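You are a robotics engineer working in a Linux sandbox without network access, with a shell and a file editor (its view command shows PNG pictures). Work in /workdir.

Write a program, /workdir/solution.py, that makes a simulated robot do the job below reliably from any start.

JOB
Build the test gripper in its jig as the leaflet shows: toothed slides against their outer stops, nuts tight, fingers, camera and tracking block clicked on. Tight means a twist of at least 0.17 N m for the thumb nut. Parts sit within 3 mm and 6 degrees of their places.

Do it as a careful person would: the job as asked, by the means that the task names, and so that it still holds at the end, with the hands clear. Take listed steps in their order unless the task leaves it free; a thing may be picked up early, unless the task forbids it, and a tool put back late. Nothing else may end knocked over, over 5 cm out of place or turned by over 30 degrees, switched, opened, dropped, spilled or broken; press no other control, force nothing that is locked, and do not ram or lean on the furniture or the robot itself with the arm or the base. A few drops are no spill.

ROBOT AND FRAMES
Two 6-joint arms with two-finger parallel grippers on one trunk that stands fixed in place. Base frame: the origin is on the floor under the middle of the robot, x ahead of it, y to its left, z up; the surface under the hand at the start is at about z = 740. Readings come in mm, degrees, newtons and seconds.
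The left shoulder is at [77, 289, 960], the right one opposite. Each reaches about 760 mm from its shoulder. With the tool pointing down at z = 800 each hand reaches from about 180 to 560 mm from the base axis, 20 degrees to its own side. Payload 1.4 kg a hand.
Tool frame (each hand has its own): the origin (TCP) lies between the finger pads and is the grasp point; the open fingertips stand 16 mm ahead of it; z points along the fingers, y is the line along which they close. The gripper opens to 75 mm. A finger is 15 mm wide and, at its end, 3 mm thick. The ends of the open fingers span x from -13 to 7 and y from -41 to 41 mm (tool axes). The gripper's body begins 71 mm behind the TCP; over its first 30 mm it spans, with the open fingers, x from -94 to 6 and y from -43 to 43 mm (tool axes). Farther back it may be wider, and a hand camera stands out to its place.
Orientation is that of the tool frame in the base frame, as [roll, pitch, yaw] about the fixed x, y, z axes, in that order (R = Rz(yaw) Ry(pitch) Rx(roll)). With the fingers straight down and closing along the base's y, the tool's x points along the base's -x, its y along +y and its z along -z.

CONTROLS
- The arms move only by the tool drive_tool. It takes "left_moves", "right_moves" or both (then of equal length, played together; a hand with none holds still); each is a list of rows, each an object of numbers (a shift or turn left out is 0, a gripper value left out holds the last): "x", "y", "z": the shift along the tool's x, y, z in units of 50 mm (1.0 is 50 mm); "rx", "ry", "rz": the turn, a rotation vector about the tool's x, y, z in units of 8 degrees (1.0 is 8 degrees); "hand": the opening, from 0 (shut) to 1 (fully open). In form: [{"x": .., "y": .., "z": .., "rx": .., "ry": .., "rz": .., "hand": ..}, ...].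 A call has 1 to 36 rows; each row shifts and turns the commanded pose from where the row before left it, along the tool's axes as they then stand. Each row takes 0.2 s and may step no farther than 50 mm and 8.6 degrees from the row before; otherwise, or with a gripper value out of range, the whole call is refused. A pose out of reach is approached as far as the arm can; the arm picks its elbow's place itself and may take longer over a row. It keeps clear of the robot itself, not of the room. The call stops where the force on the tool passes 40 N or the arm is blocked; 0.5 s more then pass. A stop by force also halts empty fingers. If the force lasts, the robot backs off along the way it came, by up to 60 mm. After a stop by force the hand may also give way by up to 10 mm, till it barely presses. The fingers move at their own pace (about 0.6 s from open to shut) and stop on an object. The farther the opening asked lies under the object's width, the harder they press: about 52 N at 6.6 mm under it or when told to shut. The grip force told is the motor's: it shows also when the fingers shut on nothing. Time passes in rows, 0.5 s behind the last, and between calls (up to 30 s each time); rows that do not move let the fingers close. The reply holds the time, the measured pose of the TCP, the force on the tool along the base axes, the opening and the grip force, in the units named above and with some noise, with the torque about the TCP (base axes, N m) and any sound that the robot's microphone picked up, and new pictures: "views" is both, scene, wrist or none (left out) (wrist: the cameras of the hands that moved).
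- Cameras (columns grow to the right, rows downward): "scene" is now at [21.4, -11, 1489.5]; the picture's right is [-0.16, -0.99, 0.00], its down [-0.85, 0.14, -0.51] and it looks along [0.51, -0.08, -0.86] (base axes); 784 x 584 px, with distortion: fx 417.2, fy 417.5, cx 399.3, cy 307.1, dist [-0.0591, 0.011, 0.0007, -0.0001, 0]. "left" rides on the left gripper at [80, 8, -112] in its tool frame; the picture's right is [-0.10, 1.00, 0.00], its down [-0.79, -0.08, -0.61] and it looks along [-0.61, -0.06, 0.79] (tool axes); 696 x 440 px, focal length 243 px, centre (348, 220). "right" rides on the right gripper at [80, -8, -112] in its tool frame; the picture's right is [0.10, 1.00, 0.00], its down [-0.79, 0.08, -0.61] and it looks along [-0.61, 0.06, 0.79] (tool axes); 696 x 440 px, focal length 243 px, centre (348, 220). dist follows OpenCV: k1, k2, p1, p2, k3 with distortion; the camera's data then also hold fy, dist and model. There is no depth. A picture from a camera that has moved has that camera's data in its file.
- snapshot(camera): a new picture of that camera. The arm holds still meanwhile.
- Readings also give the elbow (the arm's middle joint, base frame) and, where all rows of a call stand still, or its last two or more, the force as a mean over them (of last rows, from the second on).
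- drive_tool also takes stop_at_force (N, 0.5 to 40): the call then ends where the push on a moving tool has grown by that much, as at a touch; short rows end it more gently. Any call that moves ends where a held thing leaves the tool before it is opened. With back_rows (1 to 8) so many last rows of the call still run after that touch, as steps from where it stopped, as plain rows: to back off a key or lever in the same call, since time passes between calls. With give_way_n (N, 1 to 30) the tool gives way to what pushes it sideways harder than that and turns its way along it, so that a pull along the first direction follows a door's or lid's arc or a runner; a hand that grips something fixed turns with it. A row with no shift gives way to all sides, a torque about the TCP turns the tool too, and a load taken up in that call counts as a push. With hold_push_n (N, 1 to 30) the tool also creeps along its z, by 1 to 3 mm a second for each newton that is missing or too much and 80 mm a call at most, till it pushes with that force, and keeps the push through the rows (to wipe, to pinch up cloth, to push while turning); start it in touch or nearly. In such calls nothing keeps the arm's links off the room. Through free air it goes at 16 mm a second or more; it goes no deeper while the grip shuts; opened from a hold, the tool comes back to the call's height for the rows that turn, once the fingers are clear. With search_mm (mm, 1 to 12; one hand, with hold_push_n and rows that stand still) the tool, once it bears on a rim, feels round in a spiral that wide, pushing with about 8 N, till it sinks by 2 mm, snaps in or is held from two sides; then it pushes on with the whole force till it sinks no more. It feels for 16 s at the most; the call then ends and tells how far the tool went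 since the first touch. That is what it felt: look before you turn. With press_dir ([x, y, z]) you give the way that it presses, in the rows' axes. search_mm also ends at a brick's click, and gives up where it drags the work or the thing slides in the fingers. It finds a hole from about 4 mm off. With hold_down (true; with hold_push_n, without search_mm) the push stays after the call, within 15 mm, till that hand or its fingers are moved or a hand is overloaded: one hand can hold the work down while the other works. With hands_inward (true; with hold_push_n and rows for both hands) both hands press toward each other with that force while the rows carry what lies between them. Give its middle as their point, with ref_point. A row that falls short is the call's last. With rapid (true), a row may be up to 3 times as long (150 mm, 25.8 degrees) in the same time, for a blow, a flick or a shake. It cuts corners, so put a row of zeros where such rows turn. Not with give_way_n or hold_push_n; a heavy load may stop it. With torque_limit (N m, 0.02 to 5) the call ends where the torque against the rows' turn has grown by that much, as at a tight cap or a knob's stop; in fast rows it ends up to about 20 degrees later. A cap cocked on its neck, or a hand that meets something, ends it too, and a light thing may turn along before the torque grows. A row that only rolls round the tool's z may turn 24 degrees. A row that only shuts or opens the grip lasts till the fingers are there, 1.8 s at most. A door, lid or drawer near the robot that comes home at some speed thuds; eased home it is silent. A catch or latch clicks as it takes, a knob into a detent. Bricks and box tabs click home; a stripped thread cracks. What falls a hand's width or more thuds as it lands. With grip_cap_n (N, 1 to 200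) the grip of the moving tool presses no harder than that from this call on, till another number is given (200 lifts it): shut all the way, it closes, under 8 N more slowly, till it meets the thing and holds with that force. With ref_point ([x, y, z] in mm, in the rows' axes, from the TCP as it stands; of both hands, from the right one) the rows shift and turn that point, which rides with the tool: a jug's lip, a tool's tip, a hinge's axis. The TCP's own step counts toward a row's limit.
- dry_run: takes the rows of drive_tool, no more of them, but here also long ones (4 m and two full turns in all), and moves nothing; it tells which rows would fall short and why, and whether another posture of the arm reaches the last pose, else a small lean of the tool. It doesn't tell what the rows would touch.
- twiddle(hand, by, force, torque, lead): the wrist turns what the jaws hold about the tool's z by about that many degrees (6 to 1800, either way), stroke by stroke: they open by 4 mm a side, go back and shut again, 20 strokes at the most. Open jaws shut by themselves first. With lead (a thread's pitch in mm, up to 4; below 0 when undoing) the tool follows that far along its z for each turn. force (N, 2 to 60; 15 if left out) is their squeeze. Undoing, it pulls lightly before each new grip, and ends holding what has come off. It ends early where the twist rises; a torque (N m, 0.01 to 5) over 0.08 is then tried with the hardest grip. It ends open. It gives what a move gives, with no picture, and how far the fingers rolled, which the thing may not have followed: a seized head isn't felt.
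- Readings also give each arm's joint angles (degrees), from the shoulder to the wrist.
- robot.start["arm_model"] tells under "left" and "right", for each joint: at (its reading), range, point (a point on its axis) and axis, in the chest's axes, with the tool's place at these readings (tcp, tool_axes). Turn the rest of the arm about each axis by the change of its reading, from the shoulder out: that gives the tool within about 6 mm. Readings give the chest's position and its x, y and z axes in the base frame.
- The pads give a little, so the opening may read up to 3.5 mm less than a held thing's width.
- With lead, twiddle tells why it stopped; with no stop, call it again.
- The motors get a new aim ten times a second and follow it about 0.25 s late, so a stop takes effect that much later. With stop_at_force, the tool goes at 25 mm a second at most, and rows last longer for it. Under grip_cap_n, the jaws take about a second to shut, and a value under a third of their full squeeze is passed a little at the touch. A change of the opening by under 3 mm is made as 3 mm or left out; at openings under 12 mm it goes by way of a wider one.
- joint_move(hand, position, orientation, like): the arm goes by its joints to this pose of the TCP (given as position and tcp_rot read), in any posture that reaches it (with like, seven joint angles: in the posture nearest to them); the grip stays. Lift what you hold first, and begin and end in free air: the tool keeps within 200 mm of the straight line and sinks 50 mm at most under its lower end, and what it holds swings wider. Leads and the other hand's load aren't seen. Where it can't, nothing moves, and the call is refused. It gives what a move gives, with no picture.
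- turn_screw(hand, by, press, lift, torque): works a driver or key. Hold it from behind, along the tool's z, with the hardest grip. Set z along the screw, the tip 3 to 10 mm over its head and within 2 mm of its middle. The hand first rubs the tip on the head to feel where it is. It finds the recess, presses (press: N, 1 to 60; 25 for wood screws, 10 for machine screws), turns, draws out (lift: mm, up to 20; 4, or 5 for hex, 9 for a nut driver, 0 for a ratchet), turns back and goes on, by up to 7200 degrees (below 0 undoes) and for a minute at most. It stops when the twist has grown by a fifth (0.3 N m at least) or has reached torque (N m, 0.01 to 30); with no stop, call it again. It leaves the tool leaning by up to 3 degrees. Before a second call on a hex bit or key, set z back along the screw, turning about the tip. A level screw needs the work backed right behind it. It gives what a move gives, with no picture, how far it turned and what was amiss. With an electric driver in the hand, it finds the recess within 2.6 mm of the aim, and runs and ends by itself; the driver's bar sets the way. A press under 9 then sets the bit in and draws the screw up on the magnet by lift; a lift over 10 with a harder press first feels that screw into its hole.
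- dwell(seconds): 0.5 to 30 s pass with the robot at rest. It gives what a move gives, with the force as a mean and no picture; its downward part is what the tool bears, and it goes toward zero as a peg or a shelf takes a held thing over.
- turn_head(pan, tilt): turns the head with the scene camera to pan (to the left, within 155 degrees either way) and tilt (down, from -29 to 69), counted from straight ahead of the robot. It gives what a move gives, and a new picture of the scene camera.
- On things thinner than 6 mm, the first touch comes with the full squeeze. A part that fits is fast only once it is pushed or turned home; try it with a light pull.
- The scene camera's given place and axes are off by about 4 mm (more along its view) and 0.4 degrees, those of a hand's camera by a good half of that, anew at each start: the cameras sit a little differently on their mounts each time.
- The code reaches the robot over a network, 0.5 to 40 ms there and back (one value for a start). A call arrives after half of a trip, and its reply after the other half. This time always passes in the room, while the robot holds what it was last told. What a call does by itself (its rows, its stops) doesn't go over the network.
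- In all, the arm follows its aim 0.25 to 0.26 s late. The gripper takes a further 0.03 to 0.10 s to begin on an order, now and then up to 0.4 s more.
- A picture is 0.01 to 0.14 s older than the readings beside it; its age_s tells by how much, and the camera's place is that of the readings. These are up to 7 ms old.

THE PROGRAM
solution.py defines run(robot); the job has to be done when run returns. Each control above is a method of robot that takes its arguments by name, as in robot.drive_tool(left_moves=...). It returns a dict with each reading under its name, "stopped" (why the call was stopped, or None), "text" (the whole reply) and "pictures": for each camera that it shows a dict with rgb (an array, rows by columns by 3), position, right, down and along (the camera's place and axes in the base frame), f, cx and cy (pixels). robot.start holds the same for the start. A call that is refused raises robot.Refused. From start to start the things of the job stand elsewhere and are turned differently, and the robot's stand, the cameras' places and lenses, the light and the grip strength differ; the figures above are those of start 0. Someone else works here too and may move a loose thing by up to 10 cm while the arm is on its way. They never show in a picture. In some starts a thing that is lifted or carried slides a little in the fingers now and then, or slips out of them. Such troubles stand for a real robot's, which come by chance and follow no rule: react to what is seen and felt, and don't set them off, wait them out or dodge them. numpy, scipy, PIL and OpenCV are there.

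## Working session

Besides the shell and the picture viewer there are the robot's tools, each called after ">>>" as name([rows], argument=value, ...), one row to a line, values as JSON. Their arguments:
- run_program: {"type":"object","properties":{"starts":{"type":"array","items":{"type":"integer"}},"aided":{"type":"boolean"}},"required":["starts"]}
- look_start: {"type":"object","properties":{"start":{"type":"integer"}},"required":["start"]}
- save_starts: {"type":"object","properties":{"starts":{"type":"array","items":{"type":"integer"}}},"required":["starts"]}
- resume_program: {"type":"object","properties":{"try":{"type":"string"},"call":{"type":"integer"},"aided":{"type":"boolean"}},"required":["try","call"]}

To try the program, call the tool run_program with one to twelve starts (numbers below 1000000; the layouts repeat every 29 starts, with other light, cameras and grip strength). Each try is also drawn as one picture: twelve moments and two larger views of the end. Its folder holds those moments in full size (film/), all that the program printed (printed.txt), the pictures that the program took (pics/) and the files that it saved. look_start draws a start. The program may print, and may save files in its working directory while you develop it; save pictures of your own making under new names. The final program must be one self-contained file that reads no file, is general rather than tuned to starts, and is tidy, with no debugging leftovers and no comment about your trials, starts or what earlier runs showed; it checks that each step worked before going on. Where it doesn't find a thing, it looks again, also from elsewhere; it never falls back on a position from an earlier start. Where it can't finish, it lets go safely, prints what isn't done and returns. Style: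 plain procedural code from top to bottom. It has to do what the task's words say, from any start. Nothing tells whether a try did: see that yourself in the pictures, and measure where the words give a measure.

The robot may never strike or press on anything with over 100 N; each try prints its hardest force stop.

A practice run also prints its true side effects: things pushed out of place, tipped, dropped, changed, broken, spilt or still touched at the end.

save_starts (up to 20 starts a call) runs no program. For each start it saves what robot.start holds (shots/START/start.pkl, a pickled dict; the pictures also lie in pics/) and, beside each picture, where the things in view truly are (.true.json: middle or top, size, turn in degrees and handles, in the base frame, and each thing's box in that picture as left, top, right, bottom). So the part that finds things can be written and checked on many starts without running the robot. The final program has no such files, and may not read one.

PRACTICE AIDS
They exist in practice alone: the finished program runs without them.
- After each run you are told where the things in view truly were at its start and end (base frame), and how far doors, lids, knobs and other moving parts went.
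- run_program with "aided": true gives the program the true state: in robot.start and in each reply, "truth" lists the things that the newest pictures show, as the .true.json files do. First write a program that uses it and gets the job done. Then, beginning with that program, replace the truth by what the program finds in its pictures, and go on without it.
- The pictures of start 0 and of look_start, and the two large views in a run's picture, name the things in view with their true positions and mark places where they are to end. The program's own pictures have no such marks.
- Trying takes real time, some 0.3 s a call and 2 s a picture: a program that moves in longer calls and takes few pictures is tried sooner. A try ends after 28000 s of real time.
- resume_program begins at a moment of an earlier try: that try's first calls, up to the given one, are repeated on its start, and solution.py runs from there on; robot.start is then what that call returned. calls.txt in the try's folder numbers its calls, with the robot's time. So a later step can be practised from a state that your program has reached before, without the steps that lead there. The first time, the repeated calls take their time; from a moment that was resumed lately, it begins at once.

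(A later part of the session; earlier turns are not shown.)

```bash
cd /workdir && cat src/g_find.py
```

```text
# ---------------------------------------------------------------------------
# Finding things: what differs from the table's colour is matched against the parts' shapes
# ---------------------------------------------------------------------------

LYING = [3, 3, 0.3, 0.4, 0.4, 7]  # how well a thing is placed by its outline alone, and what the table leaves open
PROPPED = [3, 3, 4, 7, 7, 7]


def on_level(view, pixels, z):
    """Where the sight lines through pixels meet a level."""
    camera = camera_located(view)[0]
    flat = (np.asarray(pixels, float) - view["centre"]) / view["f"]
    rays = np.concatenate([flat, np.ones(flat.shape[:-1] + (1,))], -1) @ camera[:3, :3].T
    return camera[:3, 3] + rays * (z - camera[2, 3]) / np.minimum(rays[..., 2:], -0.05)


def mask_of(view, shapes, grow=0):
    mask = silhouette(view, seen_from(camera_located(view)[0], shapes))
    kernel = cv2.getStructuringElement(cv2.MORPH_ELLIPSE, (2 * abs(grow) + 1,) * 2)
    return (cv2.dilate if grow > 0 else cv2.erode)(mask, kernel) > 0


def colours(view):
    """Each pixel's colour as against the table round it; HIDDEN where an arm may be."""
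    if "colours" not in view:
        logs = np.log(cv2.GaussianBlur(view["rgb"].astype(np.float32), (0, 0), 0.9) + 4)
        tints = np.dstack([logs[..., 0] - logs[..., 1], logs[..., 2] - logs[..., 1], logs.mean(2)])
        arms = [pair for hand in HANDS for pair in arm_shapes(hand)[bool(held_by(hand)):]
                if hand != view["camera"] or pair[0] is not CAMERA_CASE]
        covered = mask_of(view, arms, 3)
        view["table"] = mask_of(view, [(thing["shape"], thing["pose"]) for thing in things_of("table")], -3)
        bare = view["table"] & ~covered & ~mask_of(view, fixed_shapes())
        tints -= np.median(tints[bare] if bare.sum() > 500 else tints[~covered], axis=0)
        bare = (bare & (np.hypot(tints[..., 0], tints[..., 1]) < 0.06) & (tints[..., 2] > -0.9)).astype(np.float32)
        tints -= cv2.blur(tints * bare[..., None], (81, 81)) / (cv2.blur(bare, (81, 81))[..., None] + 0.02)
        red, blue, light = np.moveaxis(tints, 2, 0)
        grey = (blue > 0.075) | (light < -1.0) | (light > 0.25)
        if view["camera"] == "scene":
            grey |= np.abs(light - cv2.medianBlur(np.ascontiguousarray(light), 5)) > 0.08
        view["colours"] = np.select([covered, red > np.where(blue < -0.2, 0.36, 0.2), (red < -0.2) & (blue > 0.3),
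                                     red < -0.28, blue < -0.2, grey],
                                    [HIDDEN, ORANGE, BLUE, GREEN, YELLOW, GREY], PLAIN).astype(np.uint8)
    return view["colours"]


def fixed_shapes():
    return [(thing["shape"], place_of(thing)) for thing in THINGS if thing["kind"] in ("jig", "housing", "leaflet")]


def having(labels, wanted):
    return np.isin(np.arange(HIDDEN + 1), wanted)[labels]


def unexplained(view):
    """The colours of a picture, with all that known things account for marked as HIDDEN."""
    labels = colours(view).copy()
    for thing in THINGS:
        if thing["kind"] != "table":
            own = having(labels, [GREY] + KINDS[thing["kind"]]["colours"]) | (thing["kind"] == "leaflet")
            labels[own & mask_of(view, [(thing["shape"], place_of(thing))], 3)] = HIDDEN
    return labels


def strays(view):
    """The patches on the table that no known thing accounts for, largest first."""
    labels = unexplained(view)
    odd = (labels != PLAIN) & (labels != HIDDEN) & view["table"]
    odd = cv2.morphologyEx(odd.astype(np.uint8), cv2.MORPH_OPEN, np.ones((3, 3), np.uint8))
    count, parts, _, middles = cv2.connectedComponentsWithStats(cv2.dilate(odd, np.ones((3, 3), np.uint8)))
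    eye, patches = camera_located(view)[0], []
    for i in range(1, count):
        pixels = np.argwhere((parts == i) & (odd > 0))
        place = on_level(view, middles[i], TABLE + 10)
        depth = (place - eye[:3, 3]) @ eye[:3, 2]
        area = len(pixels) * (depth / view["f"]) ** 2 * depth / length(place - eye[:3, 3])
        if area > 110:
            shares = np.bincount(labels[tuple(pixels.T)], minlength=HIDDEN) / len(pixels)
            patches.append(dict(place=place, area=area, pixels=pixels[:, ::-1], colours=np.flatnonzero(shares > 0.2)))
    return sorted(patches, key=lambda patch: -patch["area"])


def colour_fill(view, kind, T):
    """The share of a thing's unhidden outline that has its colours, and the share that is unhidden."""
    body = KINDS[kind]["shape"]
    seen = inverse(camera_located(view)[0]) @ T
    pixels = np.argwhere(silhouette(view, [(body, seen)]))
    if len(pixels) < 8:
        return 0.0, 0.0
    pixels = pixels[thinned(len(pixels), 300)]
    rays = unit(np.c_[(pixels[:, ::-1] - view["centre"]) / view["f"], np.ones(len(pixels))])
    labels = colours(view)[tuple(pixels.T)]
    front = rays * (length(apply(seen, body["centre"])) - 0.3 * body["reach"])
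    shown = (labels != HIDDEN) & ~hidden(front, blockers(view, (body, T)), 0.0)
    inside = in_picture(view, project(view, apply(seen, body["hull"]))).mean()
    return having(labels[shown], KINDS[kind]["colours"]).sum() / max(shown.sum(), 1), shown.mean() * inside


def tone_error(view, kind, T):
    """How badly the light and dark spots of a part fit the picture, from 0 to 1; the pose is in the camera's frame."""
    marks = KINDS[kind].get("tones", np.zeros((0, 7)))
    points, normals = apply(T, marks[:, :3]), marks[:, 3:6] @ T[:3, :3].T
    shown = (dot(normals, unit(points)) < -0.3) & in_picture(view, project(view, points))
    shown &= ~hidden(points + 0.7 * normals, blockers(view) + [(KINDS[kind]["shape"], T)], -0.2)
    tone, normals = marks[shown, 6], normals[shown]
    if not tone.any():
        return 0.1
    light = sample(view["smooth"], project(view, points[shown])).mean(-1)
    weights = np.exp(6 * normals @ normals.T) * tone
    return np.abs(np.clip((light * weights.sum(1) / (weights @ light) - 0.45) / 0.4, 0, 1) - tone).mean()


def outline_matches(view, labels, kind, place, turns, span):
    """Slides a kind's outline over the picture within span of a place, at each turn: a list of (score, pose)."""
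    body, back = KINDS[kind]["shape"], inverse(camera_located(view)[0])
    seen = apply(back, place)
    per_mm = view["f"] / seen[2] * length(seen) / seen[2]
    zoom = min(1.0, 28 / (body["reach"] * per_mm))
    half, slack = int(1.15 * body["reach"] * per_mm * zoom) + 3, int(span * per_mm * zoom) + 1
    worth = having(labels, KINDS[kind]["colours"]) - np.float32(0.8) * (labels == PLAIN)
    pixel = project(view, seen)
    window = cv2.warpAffine(cv2.blur(worth, (round(1 / zoom),) * 2), np.c_[zoom * np.eye(2), half + slack - zoom * pixel],
                            (2 * (half + slack) + 1,) * 2)
    matches = []
    for turn in turns:
        T = shift(*place[:2] - apply(turn, body["centre"])[:2], TABLE) @ turn
        middle = apply(T, body["centre"])
        small = dict(f=view["f"] * zoom, centre=half + zoom * (view["centre"] - project(view, apply(back, middle))))
        outline = silhouette(small, [(body, back @ T)], (2 * half + 1,) * 2).astype(np.float32)
        _, score, _, at = cv2.minMaxLoc(cv2.matchTemplate(window, outline, cv2.TM_CCORR))
        matches.append((score / zoom ** 2, T, middle, pixel + (np.array(at) - slack) / zoom))
    scores, poses, middles, pixels = (np.array(column) for column in zip(*matches))
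    poses[:, :3, 3] += on_level(view, pixels, middles[:, 2:]) - middles
    return [(scores[i], poses[i]) for i in np.argsort(-scores)]


def fit_guess(view, kind, T, spread):
    """Fits a part that is not yet known to a picture, from a guess of its pose; None if it does not show."""
    guess = dict(shape=KINDS[kind]["shape"], pose=T, parent=None)
    fit = fit_located(view, guess["shape"], (T, located(None)[1]), doubt_about(guess, np.eye(4), spread))
    if fit:
        fit.update(kind=kind, place=camera_located(view)[0] @ fit["pose"])
    return fit


def overlap(view, labels, patch, kind, T):
    """How well a part's outline and a patch cover each other, from 0 to 1."""
    outline = mask_of(view, [(KINDS[kind]["shape"], T)])
    own = having(labels, KINDS[kind]["colours"])
    left_out = (own & ~outline)[patch["pixels"][:, 1], patch["pixels"][:, 0]].sum()
    return (own & outline).sum() / max(1, ((own | (labels == PLAIN)) & outline).sum() + left_out)


def guesses_for(view, labels, patch):
    """The kinds and poses whose outlines fit a patch about equally well."""
    guesses = []
    for kind, data in KINDS.items():
        if "grips" in data and data["colours"][0] in patch["colours"]:
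            for rest in resting_poses(kind):
                turns = rz(np.arange(0, 360 / data["turns"] if abs(rest[2, 2]) > 0.99 else 360, 10.0)) @ rest
                found = outline_matches(view, labels, kind, patch["place"], turns, 8 + 0.3 * np.sqrt(patch["area"]))
                for _ in range(4):
                    guesses += [(score, kind, T) for score, T in found[:1]]
                    found = [(score, T) for score, T in found if gap(T, guesses[-1][2])[1] > 25]
    best = max([score for score, _, _ in guesses], default=0)
    return [(kind, T) for score, kind, T in guesses if score > 0.8 * best > 0]


def recognise(view, patch):
    """Adds the part that best explains a patch to the known things; None if no part does."""
    labels, fits = unexplained(view), []
    for kind, T in guesses_for(view, labels, patch):
        beside = clearance([(KINDS[kind]["shape"], T)], thing_shapes(*things_of("table")), 5) < 3
        spread = PROPPED if beside else LYING
        fit = fit_guess(view, kind, T, spread)
        if fit:
            fit.update(spread=spread, overlap=overlap(view, labels, patch, kind, fit["place"]))
            fit["merit"] += fit["overlap"] - 1.5 * tone_error(view, kind, fit["pose"])
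            fits.append(fit)
    longest = max([fit["length"] for fit in fits], default=0)

    def rank(fit):
        may_lie = KINDS[fit["kind"]].get("lies") or fit["kind"] in WORLD["handled"]
        unlikely = 0 if fit["place"][2, 2] > 0.9 else 0.03 if may_lie else 0.2
        return fit["merit"] - (fit["met"] - 0.3) * (1 - fit["length"] / longest) / 2 - unlikely

    best = max(fits, key=rank, default=None)
    if best and best["overlap"] > 0.6 and best["met"] > 0.5 and best["merit"] > 1.08:
        thing = add_thing(best["kind"], best["place"], np.multiply(best["spread"], [3, 3, 1, 1, 1, 2]))
        if best["spread"] is LYING:
            thing["pose"] = lying_flat(thing)
        return thing
    return None


def lying_flat(thing):
    """A part's pose if it lay level on the table, in the way of lying that it is nearest to."""
    T, body = place_of(thing), thing["shape"]
    ups = np.array([rest[2] for rest in resting_poses(thing["kind"])])[:, :3] @ alike(thing["kind"])[:, :3, :3]
    up = max(ups.reshape(-1, 3) @ T[:3, :3].T, key=lambda up: up[2])
    T = about(apply(T, body["centre"]), turn_onto(up, UP)) @ T
    return shift(z=TABLE - apply(T, body["hull"])[:, 2].min()) @ T


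def find_fixture(view, kind, span):
    """Adds a thing that stands on the table roughly square to the robot, where its outline fits best."""
    labels, turns, body = unexplained(view), rz(np.arange(-120, -59, 4.0)), KINDS[kind]["shape"]
    table = things_of("table")[0]
    matches = [outline_matches(view, labels, kind, patch["place"], turns, span)[0]
               for patch in strays(view) if patch["area"] > 2000]
    matches = [(score, T) for score, T in matches
               if distance_to(table["shape"], apply(inverse(table["pose"]) @ T, body["hull"] * [1, 1, 0])).max() < 60]
    if not matches:
        raise Trouble(f"the {kind} was not found")
    place = apply(max(matches, key=lambda match: match[0])[1], body["centre"])
    return add_thing(kind, outline_matches(view, labels, kind, place, turns, 20)[0][1], [8, 8, 0.05, 0.05, 0.05, 4])
```

```bash
cd /workdir && cat src/i_look.py; cat w/rec.py; cat w/dev.py
```

```text
# ---------------------------------------------------------------------------
# Looking: choosing where a hand camera goes, and keeping the list of things up to date
# ---------------------------------------------------------------------------

SIGHT_TURNS = np.array([rz(azimuth) @ ry(90 + slope) @ rz(roll) for azimuth in range(0, 360, 15)
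                        for slope in (12, 24, 38, 52, 66, 80) for roll in range(0, 360, 20)])


def snapshot(camera):
    return dict(make_view(call("snapshot", camera=camera)["pictures"][camera]), camera=camera)


def play_of(thing):
    """The covariance by which a thing may have slid since it was last seen. Between the jaws it sinks and swings."""
    if not is_held(thing) or "play" in thing:
        return doubt_about(thing, np.eye(4), thing.get("play", np.zeros(6)))
    sinking = np.r_[place_of(thing["parent"])[2, :3] * [3, 0, 3], 0, 0, 0]
    A = adjoint(inverse(thing["pose"]) @ shift(z=6))
    return A @ (variance([1, 0.3, 1, 0.5, 6, 0.5]) + np.outer(sinking, sinking)) @ A.T


def measure(view, thing):
    """Takes in where a picture shows a thing. Returns True if it is there, False if not, None if it can't be told."""
    fit, play = fit_located(view, thing["shape"], located(thing)), play_of(thing)
    enough = 0.45 - KINDS[thing["kind"]].get("faint", 0)

    def is_good(fit):
        return fit and fit["met"] > enough and fit["surprise"] < 35

    thing["met"] = fit["met"] if fit else 0.0
    if not fit:
        return None
    slid = fit_located(view, thing["shape"], located(thing), play) if play.any() else None
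    if (is_good(slid) and slid["met"] > fit["met"] + 0.05 + 0.014 * length(slid["twist"])
            and likelihood(slid, play) > likelihood(slid) + 2):
        say('   SLID',thing['kind'],slid['twist'],round(fit['met'],2),round(slid['met'],2))
        WORLD["cov"][thing["slot"], thing["slot"]] += play
        fit, thing["met"] = slid, slid["met"]
    if is_good(fit):
        take_in(fit)
        return True
    fill, shown = colour_fill(view, thing["kind"], place_of(thing))
    return False if shown > 0.5 and (fit["met"] < enough - 0.12 or fill < 0.25) else None


def look(camera):
    """A new picture, in which the known things are measured. Loose parts that are plainly gone are forgotten.
    A false fit spoils those that follow it, so where some fail, they are made again in another order."""
    view = snapshot(camera)
    back = inverse(camera_located(view)[0])
    ahead = []
    for thing in THINGS:
        seen = apply(back, middle_of(thing))
        thing.update(seen=None, range=length(seen))
        near = camera == "scene" or thing["range"] < 250 + 2 * thing["shape"]["reach"]
        if near and seen[2] > 0 and thing["kind"] not in ("table", "leaflet"):
            ahead.append(thing)
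    before, passes = belief(), []
    for order in (lambda thing: (thing["kind"] != "housing", -thing["shape"]["reach"]),
                  lambda thing: (not is_loose(thing), thing["range"])):
        believe(*before)
        results = [(thing, measure(view, thing)) for thing in sorted(ahead, key=order)]
        passes.append((sum(thing["met"] for thing in ahead), results, belief()))
        if camera == "scene" or all(seen or not thing["met"] for thing, seen in results):
            break
    _, results, best = max(passes, key=lambda outcome: outcome[0])
    DEV['ms']=[f"{t['kind'][:4]}{'' if r else '?' if r is None else '!'}{t['met']*100:.0f}" for t,r in results if t['met'] and (camera!='scene' or not r)]+[str([round(p[0],2) for p in passes])]*(len(passes)>1)
    believe(*best)
    for thing, seen in results:
        thing["seen"] = seen
        if seen is False:
            lose(thing)
    return view


def go_and_look(hand, target, cost, distances=(130, 165, 200, 240, 290)):
    """Looks at a point from the free viewpoint of least cost(sight directions, distances, joint readings)."""
    mount = CAMERA_MOUNT[hand] @ from_twist(ARMS[hand]["errors"][MOUNT])
    eyes = np.vstack([shift(*target) @ SIGHT_TURNS @ shift(z=-distance) for distance in distances])
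    eyes, tools = np.vstack([eyes, eyes]), np.vstack([eyes @ rx(-aside) @ inverse(mount) for aside in (14, 27)])
    q = joints_for(hand, tools) - ARMS[hand]["errors"][ZERO]
    usable = np.flatnonzero(joint_room(q) > 6)
    usable = usable[apply(tools[usable], HAND_CORNERS)[..., 2].min(1) > TABLE + 35]
    usable = usable[trunk_room(hand, q[usable]) > 5]
    around, tries = surroundings(hand), 0
    sight_lines = eyes[:, None, :3, 3] + np.linspace(0, 0.75, 6)[:, None] * (target - eyes[:, None, :3, 3])
    for body, T in around[1][bool(held_by(OTHER[hand])):]:
        usable = usable[least_distances(body, T, apply(tools[usable], HAND_CORNERS)) > 40]
        usable = usable[least_distances(body, T, sight_lines[usable]) > 5]
    eyes, tools, q = eyes[usable], tools[usable], q[usable]
    costs = cost(eyes[:, :3, 2], np.linalg.norm(eyes[:, :3, 3] - target, axis=1), q)
    for i in np.argsort(costs + 0.05 * np.abs(q - ARMS[hand]["q"]).max(1))[:600]:
        reading = readings_for(hand, tools[i])
        short_of_it = np.array([[0, 0, length(eyes[i][:3, 3] - target) - 30]])
        if (joint_room(reading) > 3 and room_at(hand, reading, around, None, 25.0) > 20
                and not hidden(short_of_it, seen_from(eyes[i], thing_shapes() + around[1]), 4.0)[0]):
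            path, tries = free_path(hand, reading, None), tries + 1
            if path:
                move(hand, path, TRAVEL)
                return look(hand)
            if tries > 5:
                break
    raise Trouble(f"the {hand} camera found no place to look from")


def sight_cost(azimuth, slope, distance=150):
    """Prefers to look along an azimuth, sloping down so far, from about a distance."""
    way = (rz(azimuth) @ ry(slope))[:3, 0]
    return lambda sights, distances, q: angle_between(sights, way) + 0.2 * np.abs(distances - distance)


def hand_for(point):
    return "left" if point[1] > 0 else "right"


def bearing(hand, point):
    return heading(point - shoulder(hand))


def find_workplace():
    """Finds the table, the leaflet, the jig with the housing, and the rack in the head camera's picture."""
    view = snapshot("scene")
    THINGS.clear()

    def settle(thing):
        fit = fit_located(view, thing["shape"], located(thing))
        if not fit or fit["met"] < 0.22:
            raise Trouble(f"the {thing['kind']} was not found")
        thing["pose"] = thing["pose"] @ from_twist(fit["twist"] * [1, 1, 0, 0, 0, 1])

    settle(add_thing("table", shift(630, 0, TABLE), [25, 60, 0.01, 0.01, 0.01, 0.7]))
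    settle(find_fixture(view, "leaflet", 130))
    jig = find_fixture(view, "jig", 30)
    WORLD["housing"] = add_thing("housing", np.eye(4), [0.5, 0.5, 0.1, 0.1, 0.1, 0.5], jig)
    WORLD["built"] = dict(housing=WORLD["housing"])
    for thing in (WORLD["housing"], jig):
        if not measure(view, thing):
            raise Trouble(f"the {thing['kind']} was not found")
    rack = find_fixture(view, "rack", 30)
    if not measure(view, rack):
        settle(rack)
    note_clutter(view)


def measure_mount(view):
    """Takes in where a hand camera sits, from the open jaws in its picture."""
    T, rates = relative(camera_located(view), located(view["camera"]))
    fit = fit_edges(view, OPEN_JAWS, T, rates @ WORLD["cov"] @ rates.T, [])
    if not fit or fit["met"] < 0.5:
        return False
    take_in(dict(fit, rates=rates, floor=variance([0.2, 0.2, 0.4, 0.3, 0.3, 0.3])))
    return True


def calibrate(hand):
    """Learns an arm's reading errors by looking at the housing from postures that differ widely."""
    target, postures, mounted = middle_of(WORLD["housing"]), [], measure_mount(snapshot(hand))

    def cost(sights, distances, q):
        novelty = np.min([np.linalg.norm(q - other, axis=1) for other in postures], 0) if postures else 0
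        return angle_between(sights, -UP) * (0.2 if postures else 1) - novelty + 3 * np.maximum(20 - joint_room(q), 0)

    for attempt in range(12):
        view = go_and_look(hand, target, cost, (170, 210) if postures else (260 + 10 * attempt,))
        mounted = mounted or measure_mount(view)
        if WORLD["housing"]["seen"]:
            postures.append(ARMS[hand]["q"])
        if len(postures) == 6 and mounted:
            return park(hand)
    raise Trouble(f"the {hand} camera does not see the housing where it should be")


def note_clutter(view):
    """Keeps the arms off whatever stands on the table and is not known."""
    patches, WORLD["clutter"] = strays(view), []
    for patch in patches:
        feet = np.vstack([on_level(view, patch["pixels"], TABLE + z)[:, :2] for z in (8, 0.3 * np.sqrt(patch["area"]))])
        corners = cv2.boxPoints(cv2.minAreaRect(feet.astype(np.float32))).astype(float)
        height = min(75.0, 20 + 1.2 * np.sqrt(patch["area"]))
        body = shape(prism(corners[ConvexHull(corners).vertices] - patch["place"][:2], 0, height))
        WORLD["clutter"].append((body, shift(*patch["place"][:2], TABLE)))
    return patches


def identify(view, places):
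    """Recognises the patches that a hand camera sees whole and from near, close to one of the places."""
    eye = camera_located(view)[0][:3, 3]
    covered = cv2.dilate((colours(view) == HIDDEN).astype(np.uint8), np.ones((3, 3), np.uint8))
    tried = []
    while True:
        patch = next((patch for patch in strays(view) if patch["area"] > 200 and length(patch["place"] - eye) < 300
                      and any(length(patch["place"] - place) < 45 for place in places)
                      and all(length(patch["place"] - place) > 3 for place in tried)
                      and in_picture(view, patch["pixels"], 2).all()
                      and covered[patch["pixels"][:, 1], patch["pixels"][:, 0]].mean() < 0.02), None)
        if patch is None:
            return
        tried.append(patch["place"])
        thing = recognise(view, patch)
        if thing and not measure(view, thing):
            forget(thing)


def examine(place, attempt):
    """Looks at a place from above, from another side with each attempt."""
    hand = hand_for(place)
    park(OTHER[hand])
    return go_and_look(hand, place, sight_cost(bearing(hand, place) + (0, 60, -60)[attempt % 3], 62, 190))


def take_stock(patience=2):
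    """Compares the head camera's picture with what is known, and has so many close looks at each thing that is not."""
    for hand in HANDS:
        park(hand)
    scene = look("scene")
    while True:
        places = [patch["place"] for patch in note_clutter(scene)]
        WORLD["examined"] = [old for old in WORLD["examined"] if any(length(old - place) < 20 for place in places)]
        looks = [(sum(length(place - old) < 20 for old in WORLD["examined"]), place) for place in places]
        looks = [(count, place) for count, place in looks if count < patience]
        if not looks:
            return
        count, place = min(looks, key=lambda pair: (hand_for(pair[1]), pair[0], pair[1][1]))
        WORLD["examined"].append(place)
        with contextlib.suppress(Trouble):
            identify(examine(place, count), places)


def find_card():
    """The card stands in the rack, where the head camera can't tell it from its holder."""
    card = add_thing("card", place_of(things_of("rack")[0]) @ CARD_IN_RACK, [1.5, 1.5, 0.7, 3, 3, 2])
    place, hand = middle_of(card), hand_for(middle_of(card))
    park(OTHER[hand])
    for turn in (-40, 40, 0):
        go_and_look(hand, place, sight_cost(turn, 45))
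        if card["seen"] is not None:
            return
    forget(card)


def find_bore(pinion):
    """The teeth leave three ways open in which the pinion's square bore may lie; a look into it tells which."""
    for attempt in range(3):
        place, up = middle_of(pinion), place_of(pinion)[:3, 2]
        hand = hand_for(place)
        park(OTHER[hand])
        view = go_and_look(hand, place, lambda sights, distances, q: (
            np.abs(wrap(angle_between(sights, up), 180)) + 0.2 * np.abs(distances - 130 - 35 * attempt)))
        T = inverse(camera_located(view)[0]) @ place_of(pinion)
        x, y = np.meshgrid(*[np.linspace(-6, 6, 61)] * 2)
        face = lifted(np.c_[x.ravel(), y.ravel()], 18.5 if T[:3, 2] @ T[:3, 3] < 0 else 0.5)
        light = sample(view["smooth"], project(view, apply(T, face))).mean(-1).reshape(x.shape)
        along_y, along_x = np.gradient(np.log(light + 15))
        slopes = (along_x + 1j * along_y)[np.hypot(x, y) < 5.3]
        squareness = np.average(np.exp(4j * np.angle(slopes)), weights=np.abs(slopes) ** 1.5 + 1e-9)
        say('  bore',pinion['seen'],abs(squareness),np.degrees(np.angle(squareness)) / 4)
        if pinion["seen"] and abs(squareness) > 0.3:
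            pinion["pose"] = pinion["pose"] @ rz(30 * round(np.degrees(np.angle(squareness)) / 120))
            return


"""rec.py RUN ck view x y [kind-to-forget]: recognise offline on a saved view"""
exec(open('/workdir/w/dev.py').read())
def run_dir(run):
    a=str(run).split('_'); return sorted(glob.glob(f'/workdir/runs/{int(a[0]):03d}_start'+(a[1] if len(a)>1 else '*')))[0]
_cl=camera_located
def camera_located(view):
    return (view['C'],located(None)[1]) if 'C' in view else _cl(view)
def set_view(run,ck,n):
    restore(None,f'{run_dir(run)}/ck_s{ck}.pkl'); WORLD.setdefault('handled',set())
    d=pickle.load(open(f'{run_dir(run)}/v{int(n):04d}.pkl','rb')); rgb=cv2.imdecode(d['png'],1)
    for h,(T,o) in d['hands'].items(): ARMS[h]['q']=readings_for(h,T); ARMS[h]['opening']=o
    return dict(rgb=rgb,smooth=cv2.GaussianBlur(rgb.astype(np.float32),(0,0),0.6),f=d['f'],centre=d['centre'],told=d['told'],fields={},camera=d['camera'],C=d['C'])
if __name__=='__main__':
    run,ck,x,y=sys.argv[1],sys.argv[2],float(sys.argv[3]),float(sys.argv[4]); ims=[]; ns=sys.argv[5:]
    for n in ns:
        v=set_view(run,ck,n)
        for t in list(THINGS):
            if is_loose(t) and length(middle_of(t)[:2]-[x,y])<25: forget(t)
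        WORLD['handled']=set(os.environ.get('H','').split())
        patch=min(strays(v),key=lambda p:length(p['place'][:2]-[x,y])); labels=unexplained(v); fits=[]
        for kind,T in guesses_for(v,labels,patch):
            f=fit_guess(v,kind,T,LYING)
            if f:
                f['ov']=overlap(v,labels,patch,kind,f['place']); f['te']=tone_error(v,kind,f['pose']); f['m2']=f['merit']+f['ov']-1.5*f['te']; fits.append(f)
        fits.sort(key=lambda f:-f['m2'])
        for f in fits[:5]: print(n,f['kind'],f['place'][2,:3].round(2),f"met {f['met']:.2f} merit {f['merit']:.2f} ov {f['ov']:.2f} te {f['te']:.2f} len {f['length']:.0f} -> {f['m2']:.2f}")
        recognise(v,patch)
        c=apply(inverse(v['C']),patch['place']); items=[(KINDS[f['kind']]['shape'],f['pose'],[]) for f in fits[:1]]
        half=float(os.environ.get('HALF',40)); ims.append((draw(v,items,c,half,380,dots=False),draw(v,items,c,half,380)))
    grid([a for a,b in ims]+[b for a,b in ims],len(ns),'a',ns+ns)
exec(open('/workdir/w/load.py').read())
exec(compile(open('/workdir/src/zz_dev.py').read().replace("open('out.txt','w')","sys.stdout"),'zz','exec'))
```

```bash
cd /workdir && grep -n "recognise\|look " runs/051_start25/out.txt | sed -n 18,70p | cut -c1-200; ls runs/051_start25 | head -80 | tr '\n' ' '; cat x/rake.py
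```

```text
18:[37 t85 r47]   recognise [552. 227. 750.] 1129 [1] -> ('servo', array([ 0., -0.,  1.])) 1.5
19:[39 t91 r50]   look left serv67 
20:[39 t91 r50]   recognise [713. 232. 750.] 4696 [1] -> ('cover', array([0., 0., 1.])) 0.5
21:[39 t91 r52]   recognise [478. 240. 750.] 500 [3] -> ('pinion', array([0., 0., 1.])) 1.3
22:[41 t96 r54]   look left  
23:[41 t96 r55]   recognise [492. 366. 750.] 8520 [1 3] -> None 1.3
24:[43 t99 r57]   look left  
25:[43 t99 r59]   recognise [492. 365. 750.] 8407 [1 3] -> None 1.8
26:[46 t106 r62]   look right jig68 rack63 
27:[46 t106 r63]   recognise [ 559. -451.  750.] 1242 [1 2] -> ('finger', array([-0.,  1., -0.])) 1.0
28:[46 t106 r63]   recognise [ 486. -452.  750.] 1067 [3] -> ('slide', array([-0., -0.,  1.])) 0.6
29:[46 t106 r64]   recognise [ 552. -248.  750.] 1024 [3] -> ('slide', array([-0., -0.,  1.])) 0.6
30:[46 t106 r65]   recognise [ 476. -214.  750.] 512 [4] -> ('tip', array([-0.,  0.,  1.])) 0.6
31:[46 t106 r66]   recognise [ 595. -379.  750.] 505 [4] -> ('tip', array([-0.,  0.,  1.])) 0.7
32:[48 t112 r69]   look right hous?10 jig?9 rack!5 slid!4 tip!3 tip!9 [0.4, 0.4] GONE ['slide', 'tip', 'tip']
33:[48 t112 r70]   recognise [ 452. -189.  750.] 411 [3] -> None 1.5
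34:[50 t118 r73]   look right rack60 slid68 fing75 
35:[50 t118 r74]   recognise [ 597. -377.  750.] 458 [4] -> ('tip', array([0., 0., 1.])) 0.4
36:[52 t121 r75]   look right hous77 jig72 rack70 slid73 fing78 tip87 
37:[52 t121 r76]   recognise [ 551. -247.  750.] 1041 [3] -> ('slide', array([0., 0., 1.])) 0.5
38:[52 t121 r79]   recognise [ 588. -304.  750.] 796 [1] -> ('camera', array([-0.,  1.,  0.])) 2.7
39:[54 t125 r81]   look right hous71 jig82 rack83 slid73 slid70 came59 
40:[54 t125 r83]   recognise [ 487. -162.  750.] 530 [3] -> ('nut', array([-0.,  0.,  1.])) 1.6
41:[54 t125 r83]   recognise [ 477. -214.  750.] 453 [4] -> ('tip', array([-0.,  0.,  1.])) 0.7
42:[56 t131 r86]   look right hous61 jig71 rack?42 slid76 [2.53, 2.5] 
43:[56 t131 r88]   recognise [ 731. -211.  750.] 933 [1 2] -> ('finger', array([-0.,  1., -0.])) 1.8
44:[58 t135 r90]   look right hous71 jig77 rack94 deck89 slid76 tip87 nut79 
45:[58 t135 r92]   recognise [ 414. -108.  750.] 534 [3] -> ('nut', array([-0.,  0.,  1.])) 1.9
46:[60 t140 r94]   look right hous76 jig?41 rack?39 slid67 fing65 came52 [3.4, 3.4] 
47:[60 t140 r94]   recognise [731. -82. 750.] 511 [1] -> None 0.5
48:[62 t148 r97]   look right hous67 jig62 rack56 fing70 nut90 
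49:[62 t148 r98]   recognise [728. -75. 750.] 479 [1] -> None 0.5
50:[64 t154 r100]   look right rack70 slid77 fing77 fing48 card67 came51 tip89 
80:[66 t158 r102]   look scene  
81:[68 t161 r104]   look left  
82:[68 t161 r105]   recognise [486. 376. 750.] 8305 [1 3] -> None 1.0
83:[70 t164 r106]   look left deck84 serv84 pini68 
84:[70 t164 r107]   recognise [485. 376. 750.] 8426 [1 3] -> None 1.0
85:[73 t173 r110]   look right hous69 jig46 slid72 fing75 
86:[73 t173 r112]   recognise [730. -87. 750.] 519 [1] -> None 0.9
87:[75 t175 r113]   look right hous76 jig49 rack86 slid71 fing68 came57 
88:[75 t175 r113]   recognise [732. -82. 750.] 505 [1] -> None 0.6
92:[78 t184 r118]   look right card78 fing61 rack?41 hous65 jig58 [2.99, 3.02] 
93:[82 t198 r124]   look right hous66 jig58 rack49 card73 
94:[84 t203 r126]   look scene  
95:[86 t209 r128]   look right hous73 jig61 deck80 
96:[86 t209 r129]   recognise [ 694. -182.  750.] 865 [1 2] -> ('finger', array([-0.,  1., -0.])) 1.0
100:[90 t223 r135]   look left cove62 serv70 pini70 
101:[94 t237 r141]   look left serv77 pini65 
102:[96 t242 r143]   look scene  
103:[98 t246 r145]   look left serv76 pini68 
104:[98 t246 r146]   recognise [482. 374. 750.] 7995 [1 3] -> None 1.2
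105:[98 t246 r147]   recognise [685. 240. 750.] 4685 [1] -> ('cover', array([0., 0., 1.])) 0.5
calls.txt ck_s0.pkl film film.png out.txt pics printed.txt solution.py v0007.pkl v0009.pkl v0011.pkl v0013.pkl v0015.pkl v0017.pkl v0021.pkl v0023.pkl v0025.pkl v0027.pkl v0029.pkl v0031.pkl v0033.pkl v0035.pkl v0037.pkl v0039.pkl v0041.pkl v0043.pkl v0046.pkl v0048.pkl v0050.pkl v0052.pkl v0054.pkl v0056.pkl v0058.pkl v0060.pkl v0062.pkl v0064.pkl v0066.pkl v0068.pkl v0070.pkl v0073.pkl v0075.pkl v0078.pkl v0082.pkl v0084.pkl v0086.pkl v0090.pkl v0094.pkl v0096.pkl v0098.pkl def run(robot):
    begin(robot)
    try:
        for hand in HANDS:
            move(hand, [raised(hand, ARMS[hand]["q"], 40), parked(hand)], TRAVEL)
        keep_trying(survey)
        take_stock(4)
        checkpoint("s0")
        far=sorted([t for t in THINGS if is_loose(t) and t['kind']!='card'],key=lambda t:-length(middle_of(t)-shoulder(hand_for(middle_of(t)))))[:2]
        for t in far:
            if not any(t is u for u in THINGS): continue
            p=plan_slanted_grasp(t,LIFT,[]); say('FAR',t['kind'],middle_of(t),p and brief(p))
            plan=plan_rake(t); say('RAKE',plan and (plan[0],plan[2],readings_for(plan[0],place_of(t)@plan[1])))
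            if plan:
                try:
                    rake(t,*plan); look(plan[0]); take_stock(3)
                except Trouble as e: say('TROUBLE',e)
                say('NOW',[(middle_of(u),place_of(u)[2,:3]) for u in things_of(t['kind'])])
    except Exception: say(traceback.format_exc())
    say('END')
```

```bash
cd /workdir && H=block python3 w/rec.py 51_25 0 730 -84 60 62 73 75; sed -n 40,50p runs/051_start25/calls.txt | cut -c1-200; cat runs/051_start25/pics/*048*.json 2>/dev/null | head -30; ls runs/051_start25/pics | head -60 | tr '\n' ' '
```

```text
60 camera [ 0.43  0.43 -0.8 ] met 0.45 merit 0.44 ov 0.71 te 0.57 len 112 -> 0.30
[75 t0 r1]   recognise [731. -82. 750.] 499 [1] -> None 0.4
62 camera [ 0.43  0.43 -0.79] met 0.28 merit 0.28 ov 0.61 te 0.55 len 112 -> 0.07
[75 t0 r2]   recognise [728. -75. 750.] 473 [1] -> None 0.4
73 camera [ 0.43  0.43 -0.79] met 0.27 merit 0.27 ov 0.65 te 0.56 len 112 -> 0.09
[75 t0 r3]   recognise [730. -87. 750.] 504 [1] -> None 0.5
75 camera [ 0.43  0.43 -0.8 ] met 0.40 merit 0.40 ov 0.68 te 0.59 len 112 -> 0.20
[75 t0 r4]   recognise [732. -82. 750.] 490 [1] -> None 0.5
40 96.3 s drive_tool
41 96.3 s snapshot
42 99.2 s drive_tool
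43 99.2 s snapshot
44 103.2 s drive_tool
45 106.0 s drive_tool
46 106.0 s snapshot
47 111.7 s drive_tool
48 111.7 s snapshot
49 118.5 s drive_tool
50 118.5 s snapshot
000_left.json 000_left.png 000_right.json 000_right.png 000_scene.json 000_scene.png 004_scene.json 004_scene.png 005_scene.json 005_scene.png 006_left.json 006_left.png 009_left.json 009_left.png 012_left.json 012_left.png 014_left.json 014_left.png 017_left.json 017_left.png 019_left.json 019_left.png 022_left.json 022_left.png 025_right.json 025_right.png 028_right.json 028_right.png 031_right.json 031_right.png 034_right.json 034_right.png 036_right.json 036_right.png 039_right.json 039_right.png 041_right.json 041_right.png 044_scene.json 044_scene.png 046_left.json 046_left.png 049_left.json 049_left.png 052_left.json 052_left.png 055_left.json 055_left.png 057_left.json 057_left.png 061_right.json 061_right.png 064_right.json 064_right.png 067_right.json 067_right.png 069_right.json 069_right.png 072_right.json 072_right.png 
```

View /workdir/w/a.png

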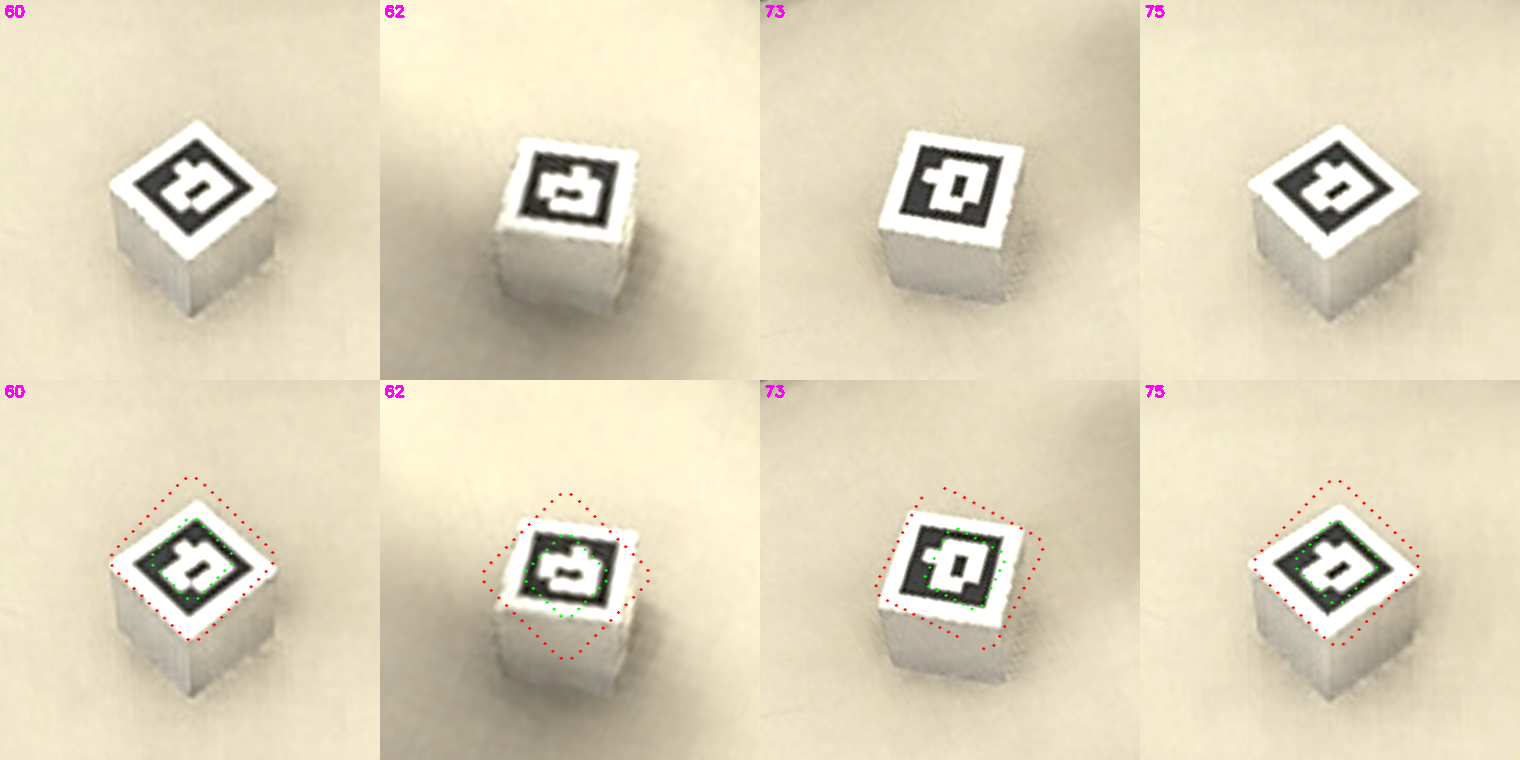

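```bash
cd /workdir && cat src/c_kit.py
```

```text
# ---------------------------------------------------------------------------
# The kit: each part in its own frame (z up from its foot), its colours, grips and seats
# The housing's frame has x along it to the right and y away from the robot, at the table's level.
# ---------------------------------------------------------------------------

TABLE = 740.0
PLAIN, GREY, BLUE, YELLOW, ORANGE, GREEN, HIDDEN = range(7)
X_AXIS, Y_AXIS, Z_AXIS = np.eye(3)
UNDERSIDE = rx(180)
MARKER = np.array([[0, 0, 0, 0, 0, 0], [0, 0, 1, 1, 1, 0], [0, 1, 1, 0, 1, 0],
                   [0, 0, 1, 0, 1, 0], [0, 0, 1, 1, 0, 0], [0, 0, 0, 0, 0, 0]])


def jig_shape():
    screws = round_mark(79.3, 33.9, 8, 6.5) + round_mark(79.3, -33.9, 8, 6.5)
    return shape(box(-90.6, 90.6, -45.1, 45.1, 0, 6, 6.5, 0.5) + box(-50, 50, -28.5, 28.5, 6, 17, 3, 0.5)
                 + twice(screws + box(62.8, 78.3, -8, 8, 6, 28.3)))


def cross_plate(z0, z1, bevel):
    """The outline that housing, deck and cover share."""
    return box(-50, 50, -27, 27, z0, z1, 4.5, bevel) + box(-10, 10, -48, 48, z0, z1, 6.4, bevel)


def housing_shape():
    return shape(cross_plate(28.3, 34, 0.5) + box(-84, 84, -14, 14, 28.3, 34, 4.4, 0.5)
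                 + box(-45, 45, -23.6, 23.6, 6, 28.3) + twice(rod(0, 38, 5.9, 34, 72, 0.8))
                 + rod(-70, 0, 7.8, 34, 44, 0.6) + square(70, 0, 10, 34, 44, 0, 0.6)
                 + mark(rectangle(-10.8, 30.8, -11.7, 11.7), 34) + mark(rectangle(-27.9, -24.7, -20.7, 20.7), 34))


def rack_shape():
    return shape(box(-85, 85, -26.6, 26.6, 0, 5, 5.4, 0.5) + box(-62.3, -48.2, -25, 25, 5, 14.2, 2, 0.5)
                 + square(-1, 0, 8, 5, 14.1, 0, 0.5) + square(52.5, 0, 8, 5, 14.1, 0, 0.5)
                 + twice(round_mark(76, 0, 8, 5.5)))


def leaflet_shape():
    sheet = moved(rx(69), box(-210, 210, 0, 297, -3, 0))
    stand = convex([(x, y, z) for x in (-210, 210) for y, z in ((4, 0), (190, 0), (108, 272))])
    return shape(sheet, sheet + stand + box(-210, 210, -16, 4, 0, 8))


def servo_shape():
    outline = rectangle(-10, 30, -11, 11)
    return shape(prism(outline, 0, 34, 2.2) + rod(0, 0, 8, 34, 39) + post(0, 0, 6, 39, 52, 1.2)
                 + band(outline, 7.7, 2.2) + band(outline, 26, 2.2))


def card_shape():
    return shape(box(-0.75, 0.75, -20, 20, 0, 28) + box(-4, 4, -15, 15, 26.5, 35))


def deck_shape():
    rib = rectangle(16.8, 46.4, 8, 9.8)
    marks = mark(rectangle(-46.4, 46.4, -22.3, 22.3), 23.6) + round_mark(0, 0, 9, 16)
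    walls = box(46.4, 50, -24, 24, 16, 24) + box(-47, 47, 22.3, 27, 16, 24) + prism(rib, 16, 23.8)
    holes = round_mark(0, 38, 6.5, 23.6) + moved(UNDERSIDE, round_mark(0, 38, 6.5, -0.3))
    hollow = moved(UNDERSIDE, mark(rectangle(-33, 33, -21.5, 21.5), -0.3))
    return shape(cross_plate(0, 23.9, 0.35) + marks + hollow + twice(holes + mark(rib, 23.7)),
                 box(-50, 50, -27, 27, 0, 16, 4.5) + twice(walls + box(-10, 10, 22.3, 48, 0, 24, 6.4)))


def pinion_shape():
    tooth = prism([(9.2, -1.45), (12, -1.4), (14, -0.6), (14, 0.6), (12, 1.4), (9.2, 1.45)], 0, 7.2)
    teeth = [piece for k in range(12) for piece in moved(rz(30 * k), tooth)]
    return shape(rod(0, 0, 19.4, 0, 7.2) + rod(0, 0, 14, 7.2, 19.1, 0.85) + teeth + square_mark(0, 0, 7.2, 18)
                 + moved(UNDERSIDE, square_mark(0, 0, 7.2, -1)))


def slide_shape():
    tooth = prism([(-2.36, -14.3), (2.36, -14.3), (0.8, -10.35), (-0.8, -10.35)], 0, 7.6)
    teeth = [piece for k in range(6) for piece in moved(shift(-16.1 - 2 * np.pi * k), tooth)]
    return shape(box(-8.1, 7.9, -22, 6, 0, 7.6) + box(-50.1, -8.1, -22, -14.3, 0, 7.6) + teeth
                 + box(-7.1, 7, -6, 6, 7.6, 13.4, 0, 0.3) + post(0, 0, 9.9, 13.4, 25.6, 1.2))


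def cover_shape():
    holes = twice(mark(rectangle(13, 45.9, -6.5, 6.5), 0) + round_mark(0, 38, 6.6, 0))
    return shape(cross_plate(0, 4.1, 0.35) + rod(0, 0, 22.7, 4.1, 15, 0.35) + round_mark(0, 0, 14.9, 14.8)
                 + moved(shift(z=3.9), holes) + moved(UNDERSIDE, holes))


def nut_shape():
    return shape(rod(0, 0, 14.3, 0, 6.3, 0.4) + rod(0, 0, 25, 6.3, 16, 0.5) + round_mark(0, 0, 6.3, 15.7)
                 + moved(UNDERSIDE, round_mark(0, 0, 6.3, -0.3)))


def block_shape():
    return shape(square(0, 0, 24, 0, 23.6, 1.6, 0.6) + square_mark(0, 0, 16.8, 23.6))


def camera_shape():
    return shape(square(0, 0, 24, 0, 23, 2.7, 0.8) + rod(0, 0, 14.9, 23, 29.6, 0.2)
                 + moved(UNDERSIDE, square_mark(0, 0, 12.2, -0.4)))


def finger_shape():
    profiles = [rectangle(-9.1, 9.1, 0, 15.7), [(-9.1, 15.7), (9.1, 15.7), (-5, 34.2), (-13.1, 34.2)],
                [(-13.1, 34.2), (-5, 34.2), (-5, 53.2), (-5.8, 54), (-12.3, 54), (-13.1, 53.2)]]
    return shape([piece for profile in profiles for piece in moved(rx(90), prism(profile, -8, 8))]
                 + moved(UNDERSIDE, square_mark(0, 0, 11.4, -0.3)))


def tip_shape():
    return shape(box(-7, 7, -11, 11, 0, 18, 2.4, 0.4) + moved(UNDERSIDE, mark(rectangle(-4.5, 4.5, -8.5, 8.5), -0.2)))


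def spots(tone, points, normal=UP):
    """Places on a part that look dark (tone 0) or light (tone 1): rows of point, normal and tone."""
    return np.array([[*point, *normal, tone] for point in points], float)


def ring(radius, z, count=8):
    return rz(np.arange(count) * 360 / count)[:, :3, 0] * radius + [0, 0, z]


def cube_faces(z):
    steps = (-7, -2.5, 2.5, 7)
    return np.vstack([spots(1, [12 * n + a * cross(UP, n) + (z + b) * UP for a in steps for b in steps], n)
                      for n in ring(1, 0, 4)])


def hole_tones(z, inside, outside, normal):
    return np.vstack([spots(0, ring(inside, z), normal), spots(1, ring(outside, z), normal)])


def marker_tones():
    cells = [spots(MARKER[i, j], [(2.8 * j - 7, 7 - 2.8 * i, 23.6)]) for i in range(6) for j in range(6)]
    return np.vstack(cells + [spots(1, ring(10.2, 23.6, 4)), cube_faces(12), hole_tones(0, 2, 9, -UP)])


def camera_tones():
    lens = [spots(0, [7.5 * n + [0, 0, 26.5]], n) for n in ring(1, 0)]
    return np.vstack(lens + [spots(0, ring(6, 29.6)), cube_faces(12), hole_tones(0, 3, 9, -UP)])


def flat_grips(points, *widths, cost=0):
    """Grips (point, closing axis, width, cost) across x, y and z; a width of None leaves that axis out."""
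    return [(point, axis, width, cost) for point in points for axis, width in zip(np.eye(3), widths) if width]


def round_grips(z, diameter, count, cost=0):
    return [((0, 0, z), axis, diameter, cost) for axis in ring(1, 0, 2 * count)[:count]]


def and_higher(grips):
    """The grips with copies higher up, which keep the corner of a leaning fingertip off what lies below."""
    return [(point + rise * UP, axis, width, cost + rise / 2) for point, axis, width, cost in grips for rise in (0, 2, 4)]


# A kind: its shape, colours (the main one first), how many turns about z look alike, the spots that tell its faces apart, and its grips.
# Some may roll between the jaws, some are as likely to lie as to stand, and one has faint edges, being of nearly the
# table's colour.
KINDS = {
    "table": dict(shape=shape(box(-360, 360, -650, 650, -25, 0)), colours=[PLAIN], turns=2),
    "jig": dict(shape=jig_shape(), colours=[GREY], turns=2),
    "housing": dict(shape=housing_shape(), colours=[GREY], turns=1),
    "rack": dict(shape=rack_shape(), colours=[GREY], turns=1),
    "leaflet": dict(shape=leaflet_shape(), colours=[GREY, BLUE, ORANGE, GREEN], turns=1),
    "servo": dict(shape=servo_shape(), colours=[GREY, ORANGE], turns=1,
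                  grips=flat_grips([(10, 0, 26)], 40, 22) + flat_grips([(10, 0, 30)], 40, 22, cost=3)),
    "card": dict(shape=card_shape(), colours=[GREEN, GREY, YELLOW], turns=2,
                 grips=flat_grips([(0, 0, 31)], 8, 30) + flat_grips([(-2, 0, 35), (0, 0, 35), (2, 0, 35)], None, 30, cost=6)),
    "deck": dict(shape=deck_shape(), colours=[BLUE], turns=2,
                 grips=flat_grips([(0, -38, 15), (0, 38, 15)], 20) + flat_grips([(-28, 0, 15), (28, 0, 15)], None, 54)),
    "pinion": dict(shape=pinion_shape(), colours=[YELLOW], turns=4, rolls=True,
                   tones=np.vstack([hole_tones(19.1, 2, 6, UP), hole_tones(0, 2, 7, -UP)]),
                   grips=and_higher(flat_grips([(0, 0, 14.5)], 14, 14)) + round_grips(3.6, 28, 6, 3)
                   + flat_grips([(0, 0, 9.5)], None, None, 19)),
    "slide": dict(shape=slide_shape(), colours=[YELLOW], turns=1,
                  grips=and_higher(flat_grips([(0, 0, 21)], 9.9, 9.9)) + flat_grips([(0, -14, 3.8)], 16, None, 7.6)
                  + flat_grips([(-25, -17, 3.8)], None, 11.6, 7.6)),
    "cover": dict(shape=cover_shape(), colours=[GREY], turns=2, rolls=True,
                  grips=and_higher(round_grips(11, 22.7, 6)) + flat_grips([(0, -38, 2), (0, 38, 2)], 20, None, 4.1)),
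    "nut": dict(shape=nut_shape(), colours=[YELLOW], turns=24,
                tones=np.vstack([hole_tones(16, 1, 8, UP), hole_tones(0, 1, 5.5, -UP)]),
                grips=round_grips(11.5, 25, 12) + flat_grips([(0, 0, 8)], None, None, 16)),
    "block": dict(shape=block_shape(), colours=[GREY], turns=1, tones=marker_tones(), faint=0.1,
                  grips=flat_grips([(0, 0, 13)], 24, 24, 23.6)),
    "camera": dict(shape=camera_shape(), colours=[GREY], turns=4, tones=camera_tones(), lies=True,
                   grips=flat_grips([(0, 0, 12.5)], 24, 24)),
    "finger": dict(shape=finger_shape(), colours=[BLUE], turns=1, lies=True,
                   grips=flat_grips([(-9, 0, 44)], 8.1, 16) + flat_grips([(0, 0, 8.5)], 18.2, 16)
                   + flat_grips([(-9, -3, 44), (-9, 3, 44)], 8.1, cost=4) + flat_grips([(0, -3, 8.5), (0, 3, 8.5)], 18.2, cost=4)
                   + flat_grips([(-7.5, -3, 27), (-7.5, 3, 27)], None, None, 54, cost=8)),
    "tip": dict(shape=tip_shape(), colours=[ORANGE], turns=2, tones=hole_tones(0, 1.5, 6, -UP),
                grips=flat_grips([(0, 0, 10)], 14, 22, 18)),
}

CARD_IN_RACK = shift(-55.3, 0, 5)


def leaflet_step(label, kind, on, seat, entry, free=0, drop=0, snaps=False):
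    """A part with its seat on an earlier one. Then, as heights over the seat: where it first meets the work, to where
    it goes in freely, and from where it may be let go. Last, whether it has to snap on."""
    return dict(label=label, kind=kind, on=on, seat=seat, entry=entry, free=free, drop=drop, snaps=snaps)


STEPS = [
    leaflet_step("servo", "servo", "housing", shift(0, 0, 11), 23, drop=10),
    leaflet_step("driver card", "card", "housing", shift(-26.3, 0, 10), 24, drop=5),
    leaflet_step("guide deck", "deck", "housing", shift(0, 0, 34.8), 37),
    leaflet_step("pinion", "pinion", "housing", shift(0, 0, 51), 12, drop=3),
    leaflet_step("left slide", "slide", "housing", rz(180) @ shift(38.3, 0, 51.3), 8, drop=2),
    leaflet_step("right slide", "slide", "housing", shift(38.3, 0, 51.3), 8, drop=2),
    leaflet_step("cover", "cover", "housing", shift(0, 0, 59.8), 12.2),
    leaflet_step("far thumb nut", "nut", "housing", shift(0, 38, 64), 8, free=6),
    leaflet_step("near thumb nut", "nut", "housing", shift(0, -38, 64), 8, free=6),
    leaflet_step("tracking block", "block", "housing", shift(-70, 0, 34), 10, free=4, snaps=True),
    leaflet_step("wrist camera", "camera", "housing", shift(70, 0, 34), 10, free=4, snaps=True),
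    leaflet_step("left finger", "finger", "left slide", shift(0, 0, 13.4), 12, free=4, snaps=True),
    leaflet_step("right finger", "finger", "right slide", shift(0, 0, 13.4), 12, free=4, snaps=True),
    leaflet_step("left fingertip", "tip", "left finger", shift(-9, 0, 38.6), 16),
    leaflet_step("right fingertip", "tip", "right finger", shift(-9, 0, 38.6), 16),
]


def step_named(label):
    return next(step for step in STEPS if step["label"] == label)


def alike(kind):
    """The turns about its z after which a part looks and fits the same."""
    return rz(np.arange(KINDS[kind]["turns"]) * 360 / KINDS[kind]["turns"])


def rights_itself(kind, up, slope):
    """Whether a part that lies with this side up has its weight raised by any tilt of this slope."""
    body = KINDS[kind]["shape"]
    heights = apply(turn_onto(up, UP), body["hull"] - body["balance"]) @ np.vstack([UP, unit(ring(slope, 1, 16))]).T
    return heights.min(0).argmax() == 0


def resting_poses(kind):
    """The ways in which a part can lie on a level top, upright first, with its middle over the origin."""
    if "rests" not in KINDS[kind]:
        body, ups = KINDS[kind]["shape"], [UP]
        faces = ConvexHull(body["hull"] - body["balance"]).equations
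        for up in -faces[np.argsort(-faces[:, 3]), :3] if "grips" in KINDS[kind] else []:
            is_new = angle_between(alike(kind)[:, None, :3, :3] @ up, np.array(ups)).min() > 16
            if is_new and rights_itself(kind, up, 0.12):
                ups.append(up)
        turns = [turn_onto(up, UP) for up in ups]
        KINDS[kind]["rests"] = [shift(*-apply(T, body["centre"])[:2], -apply(T, body["hull"])[:, 2].min()) @ T
                                for T in turns]
    return KINDS[kind]["rests"]


def steady_poses(kind):
    """The ways of lying that rest on a flat face and are not easily upset."""
    return [rest for rest in resting_poses(kind)
            if np.abs(rest[2, :3]).max() > 0.999 and rights_itself(kind, rest[2, :3], 0.43)]
```

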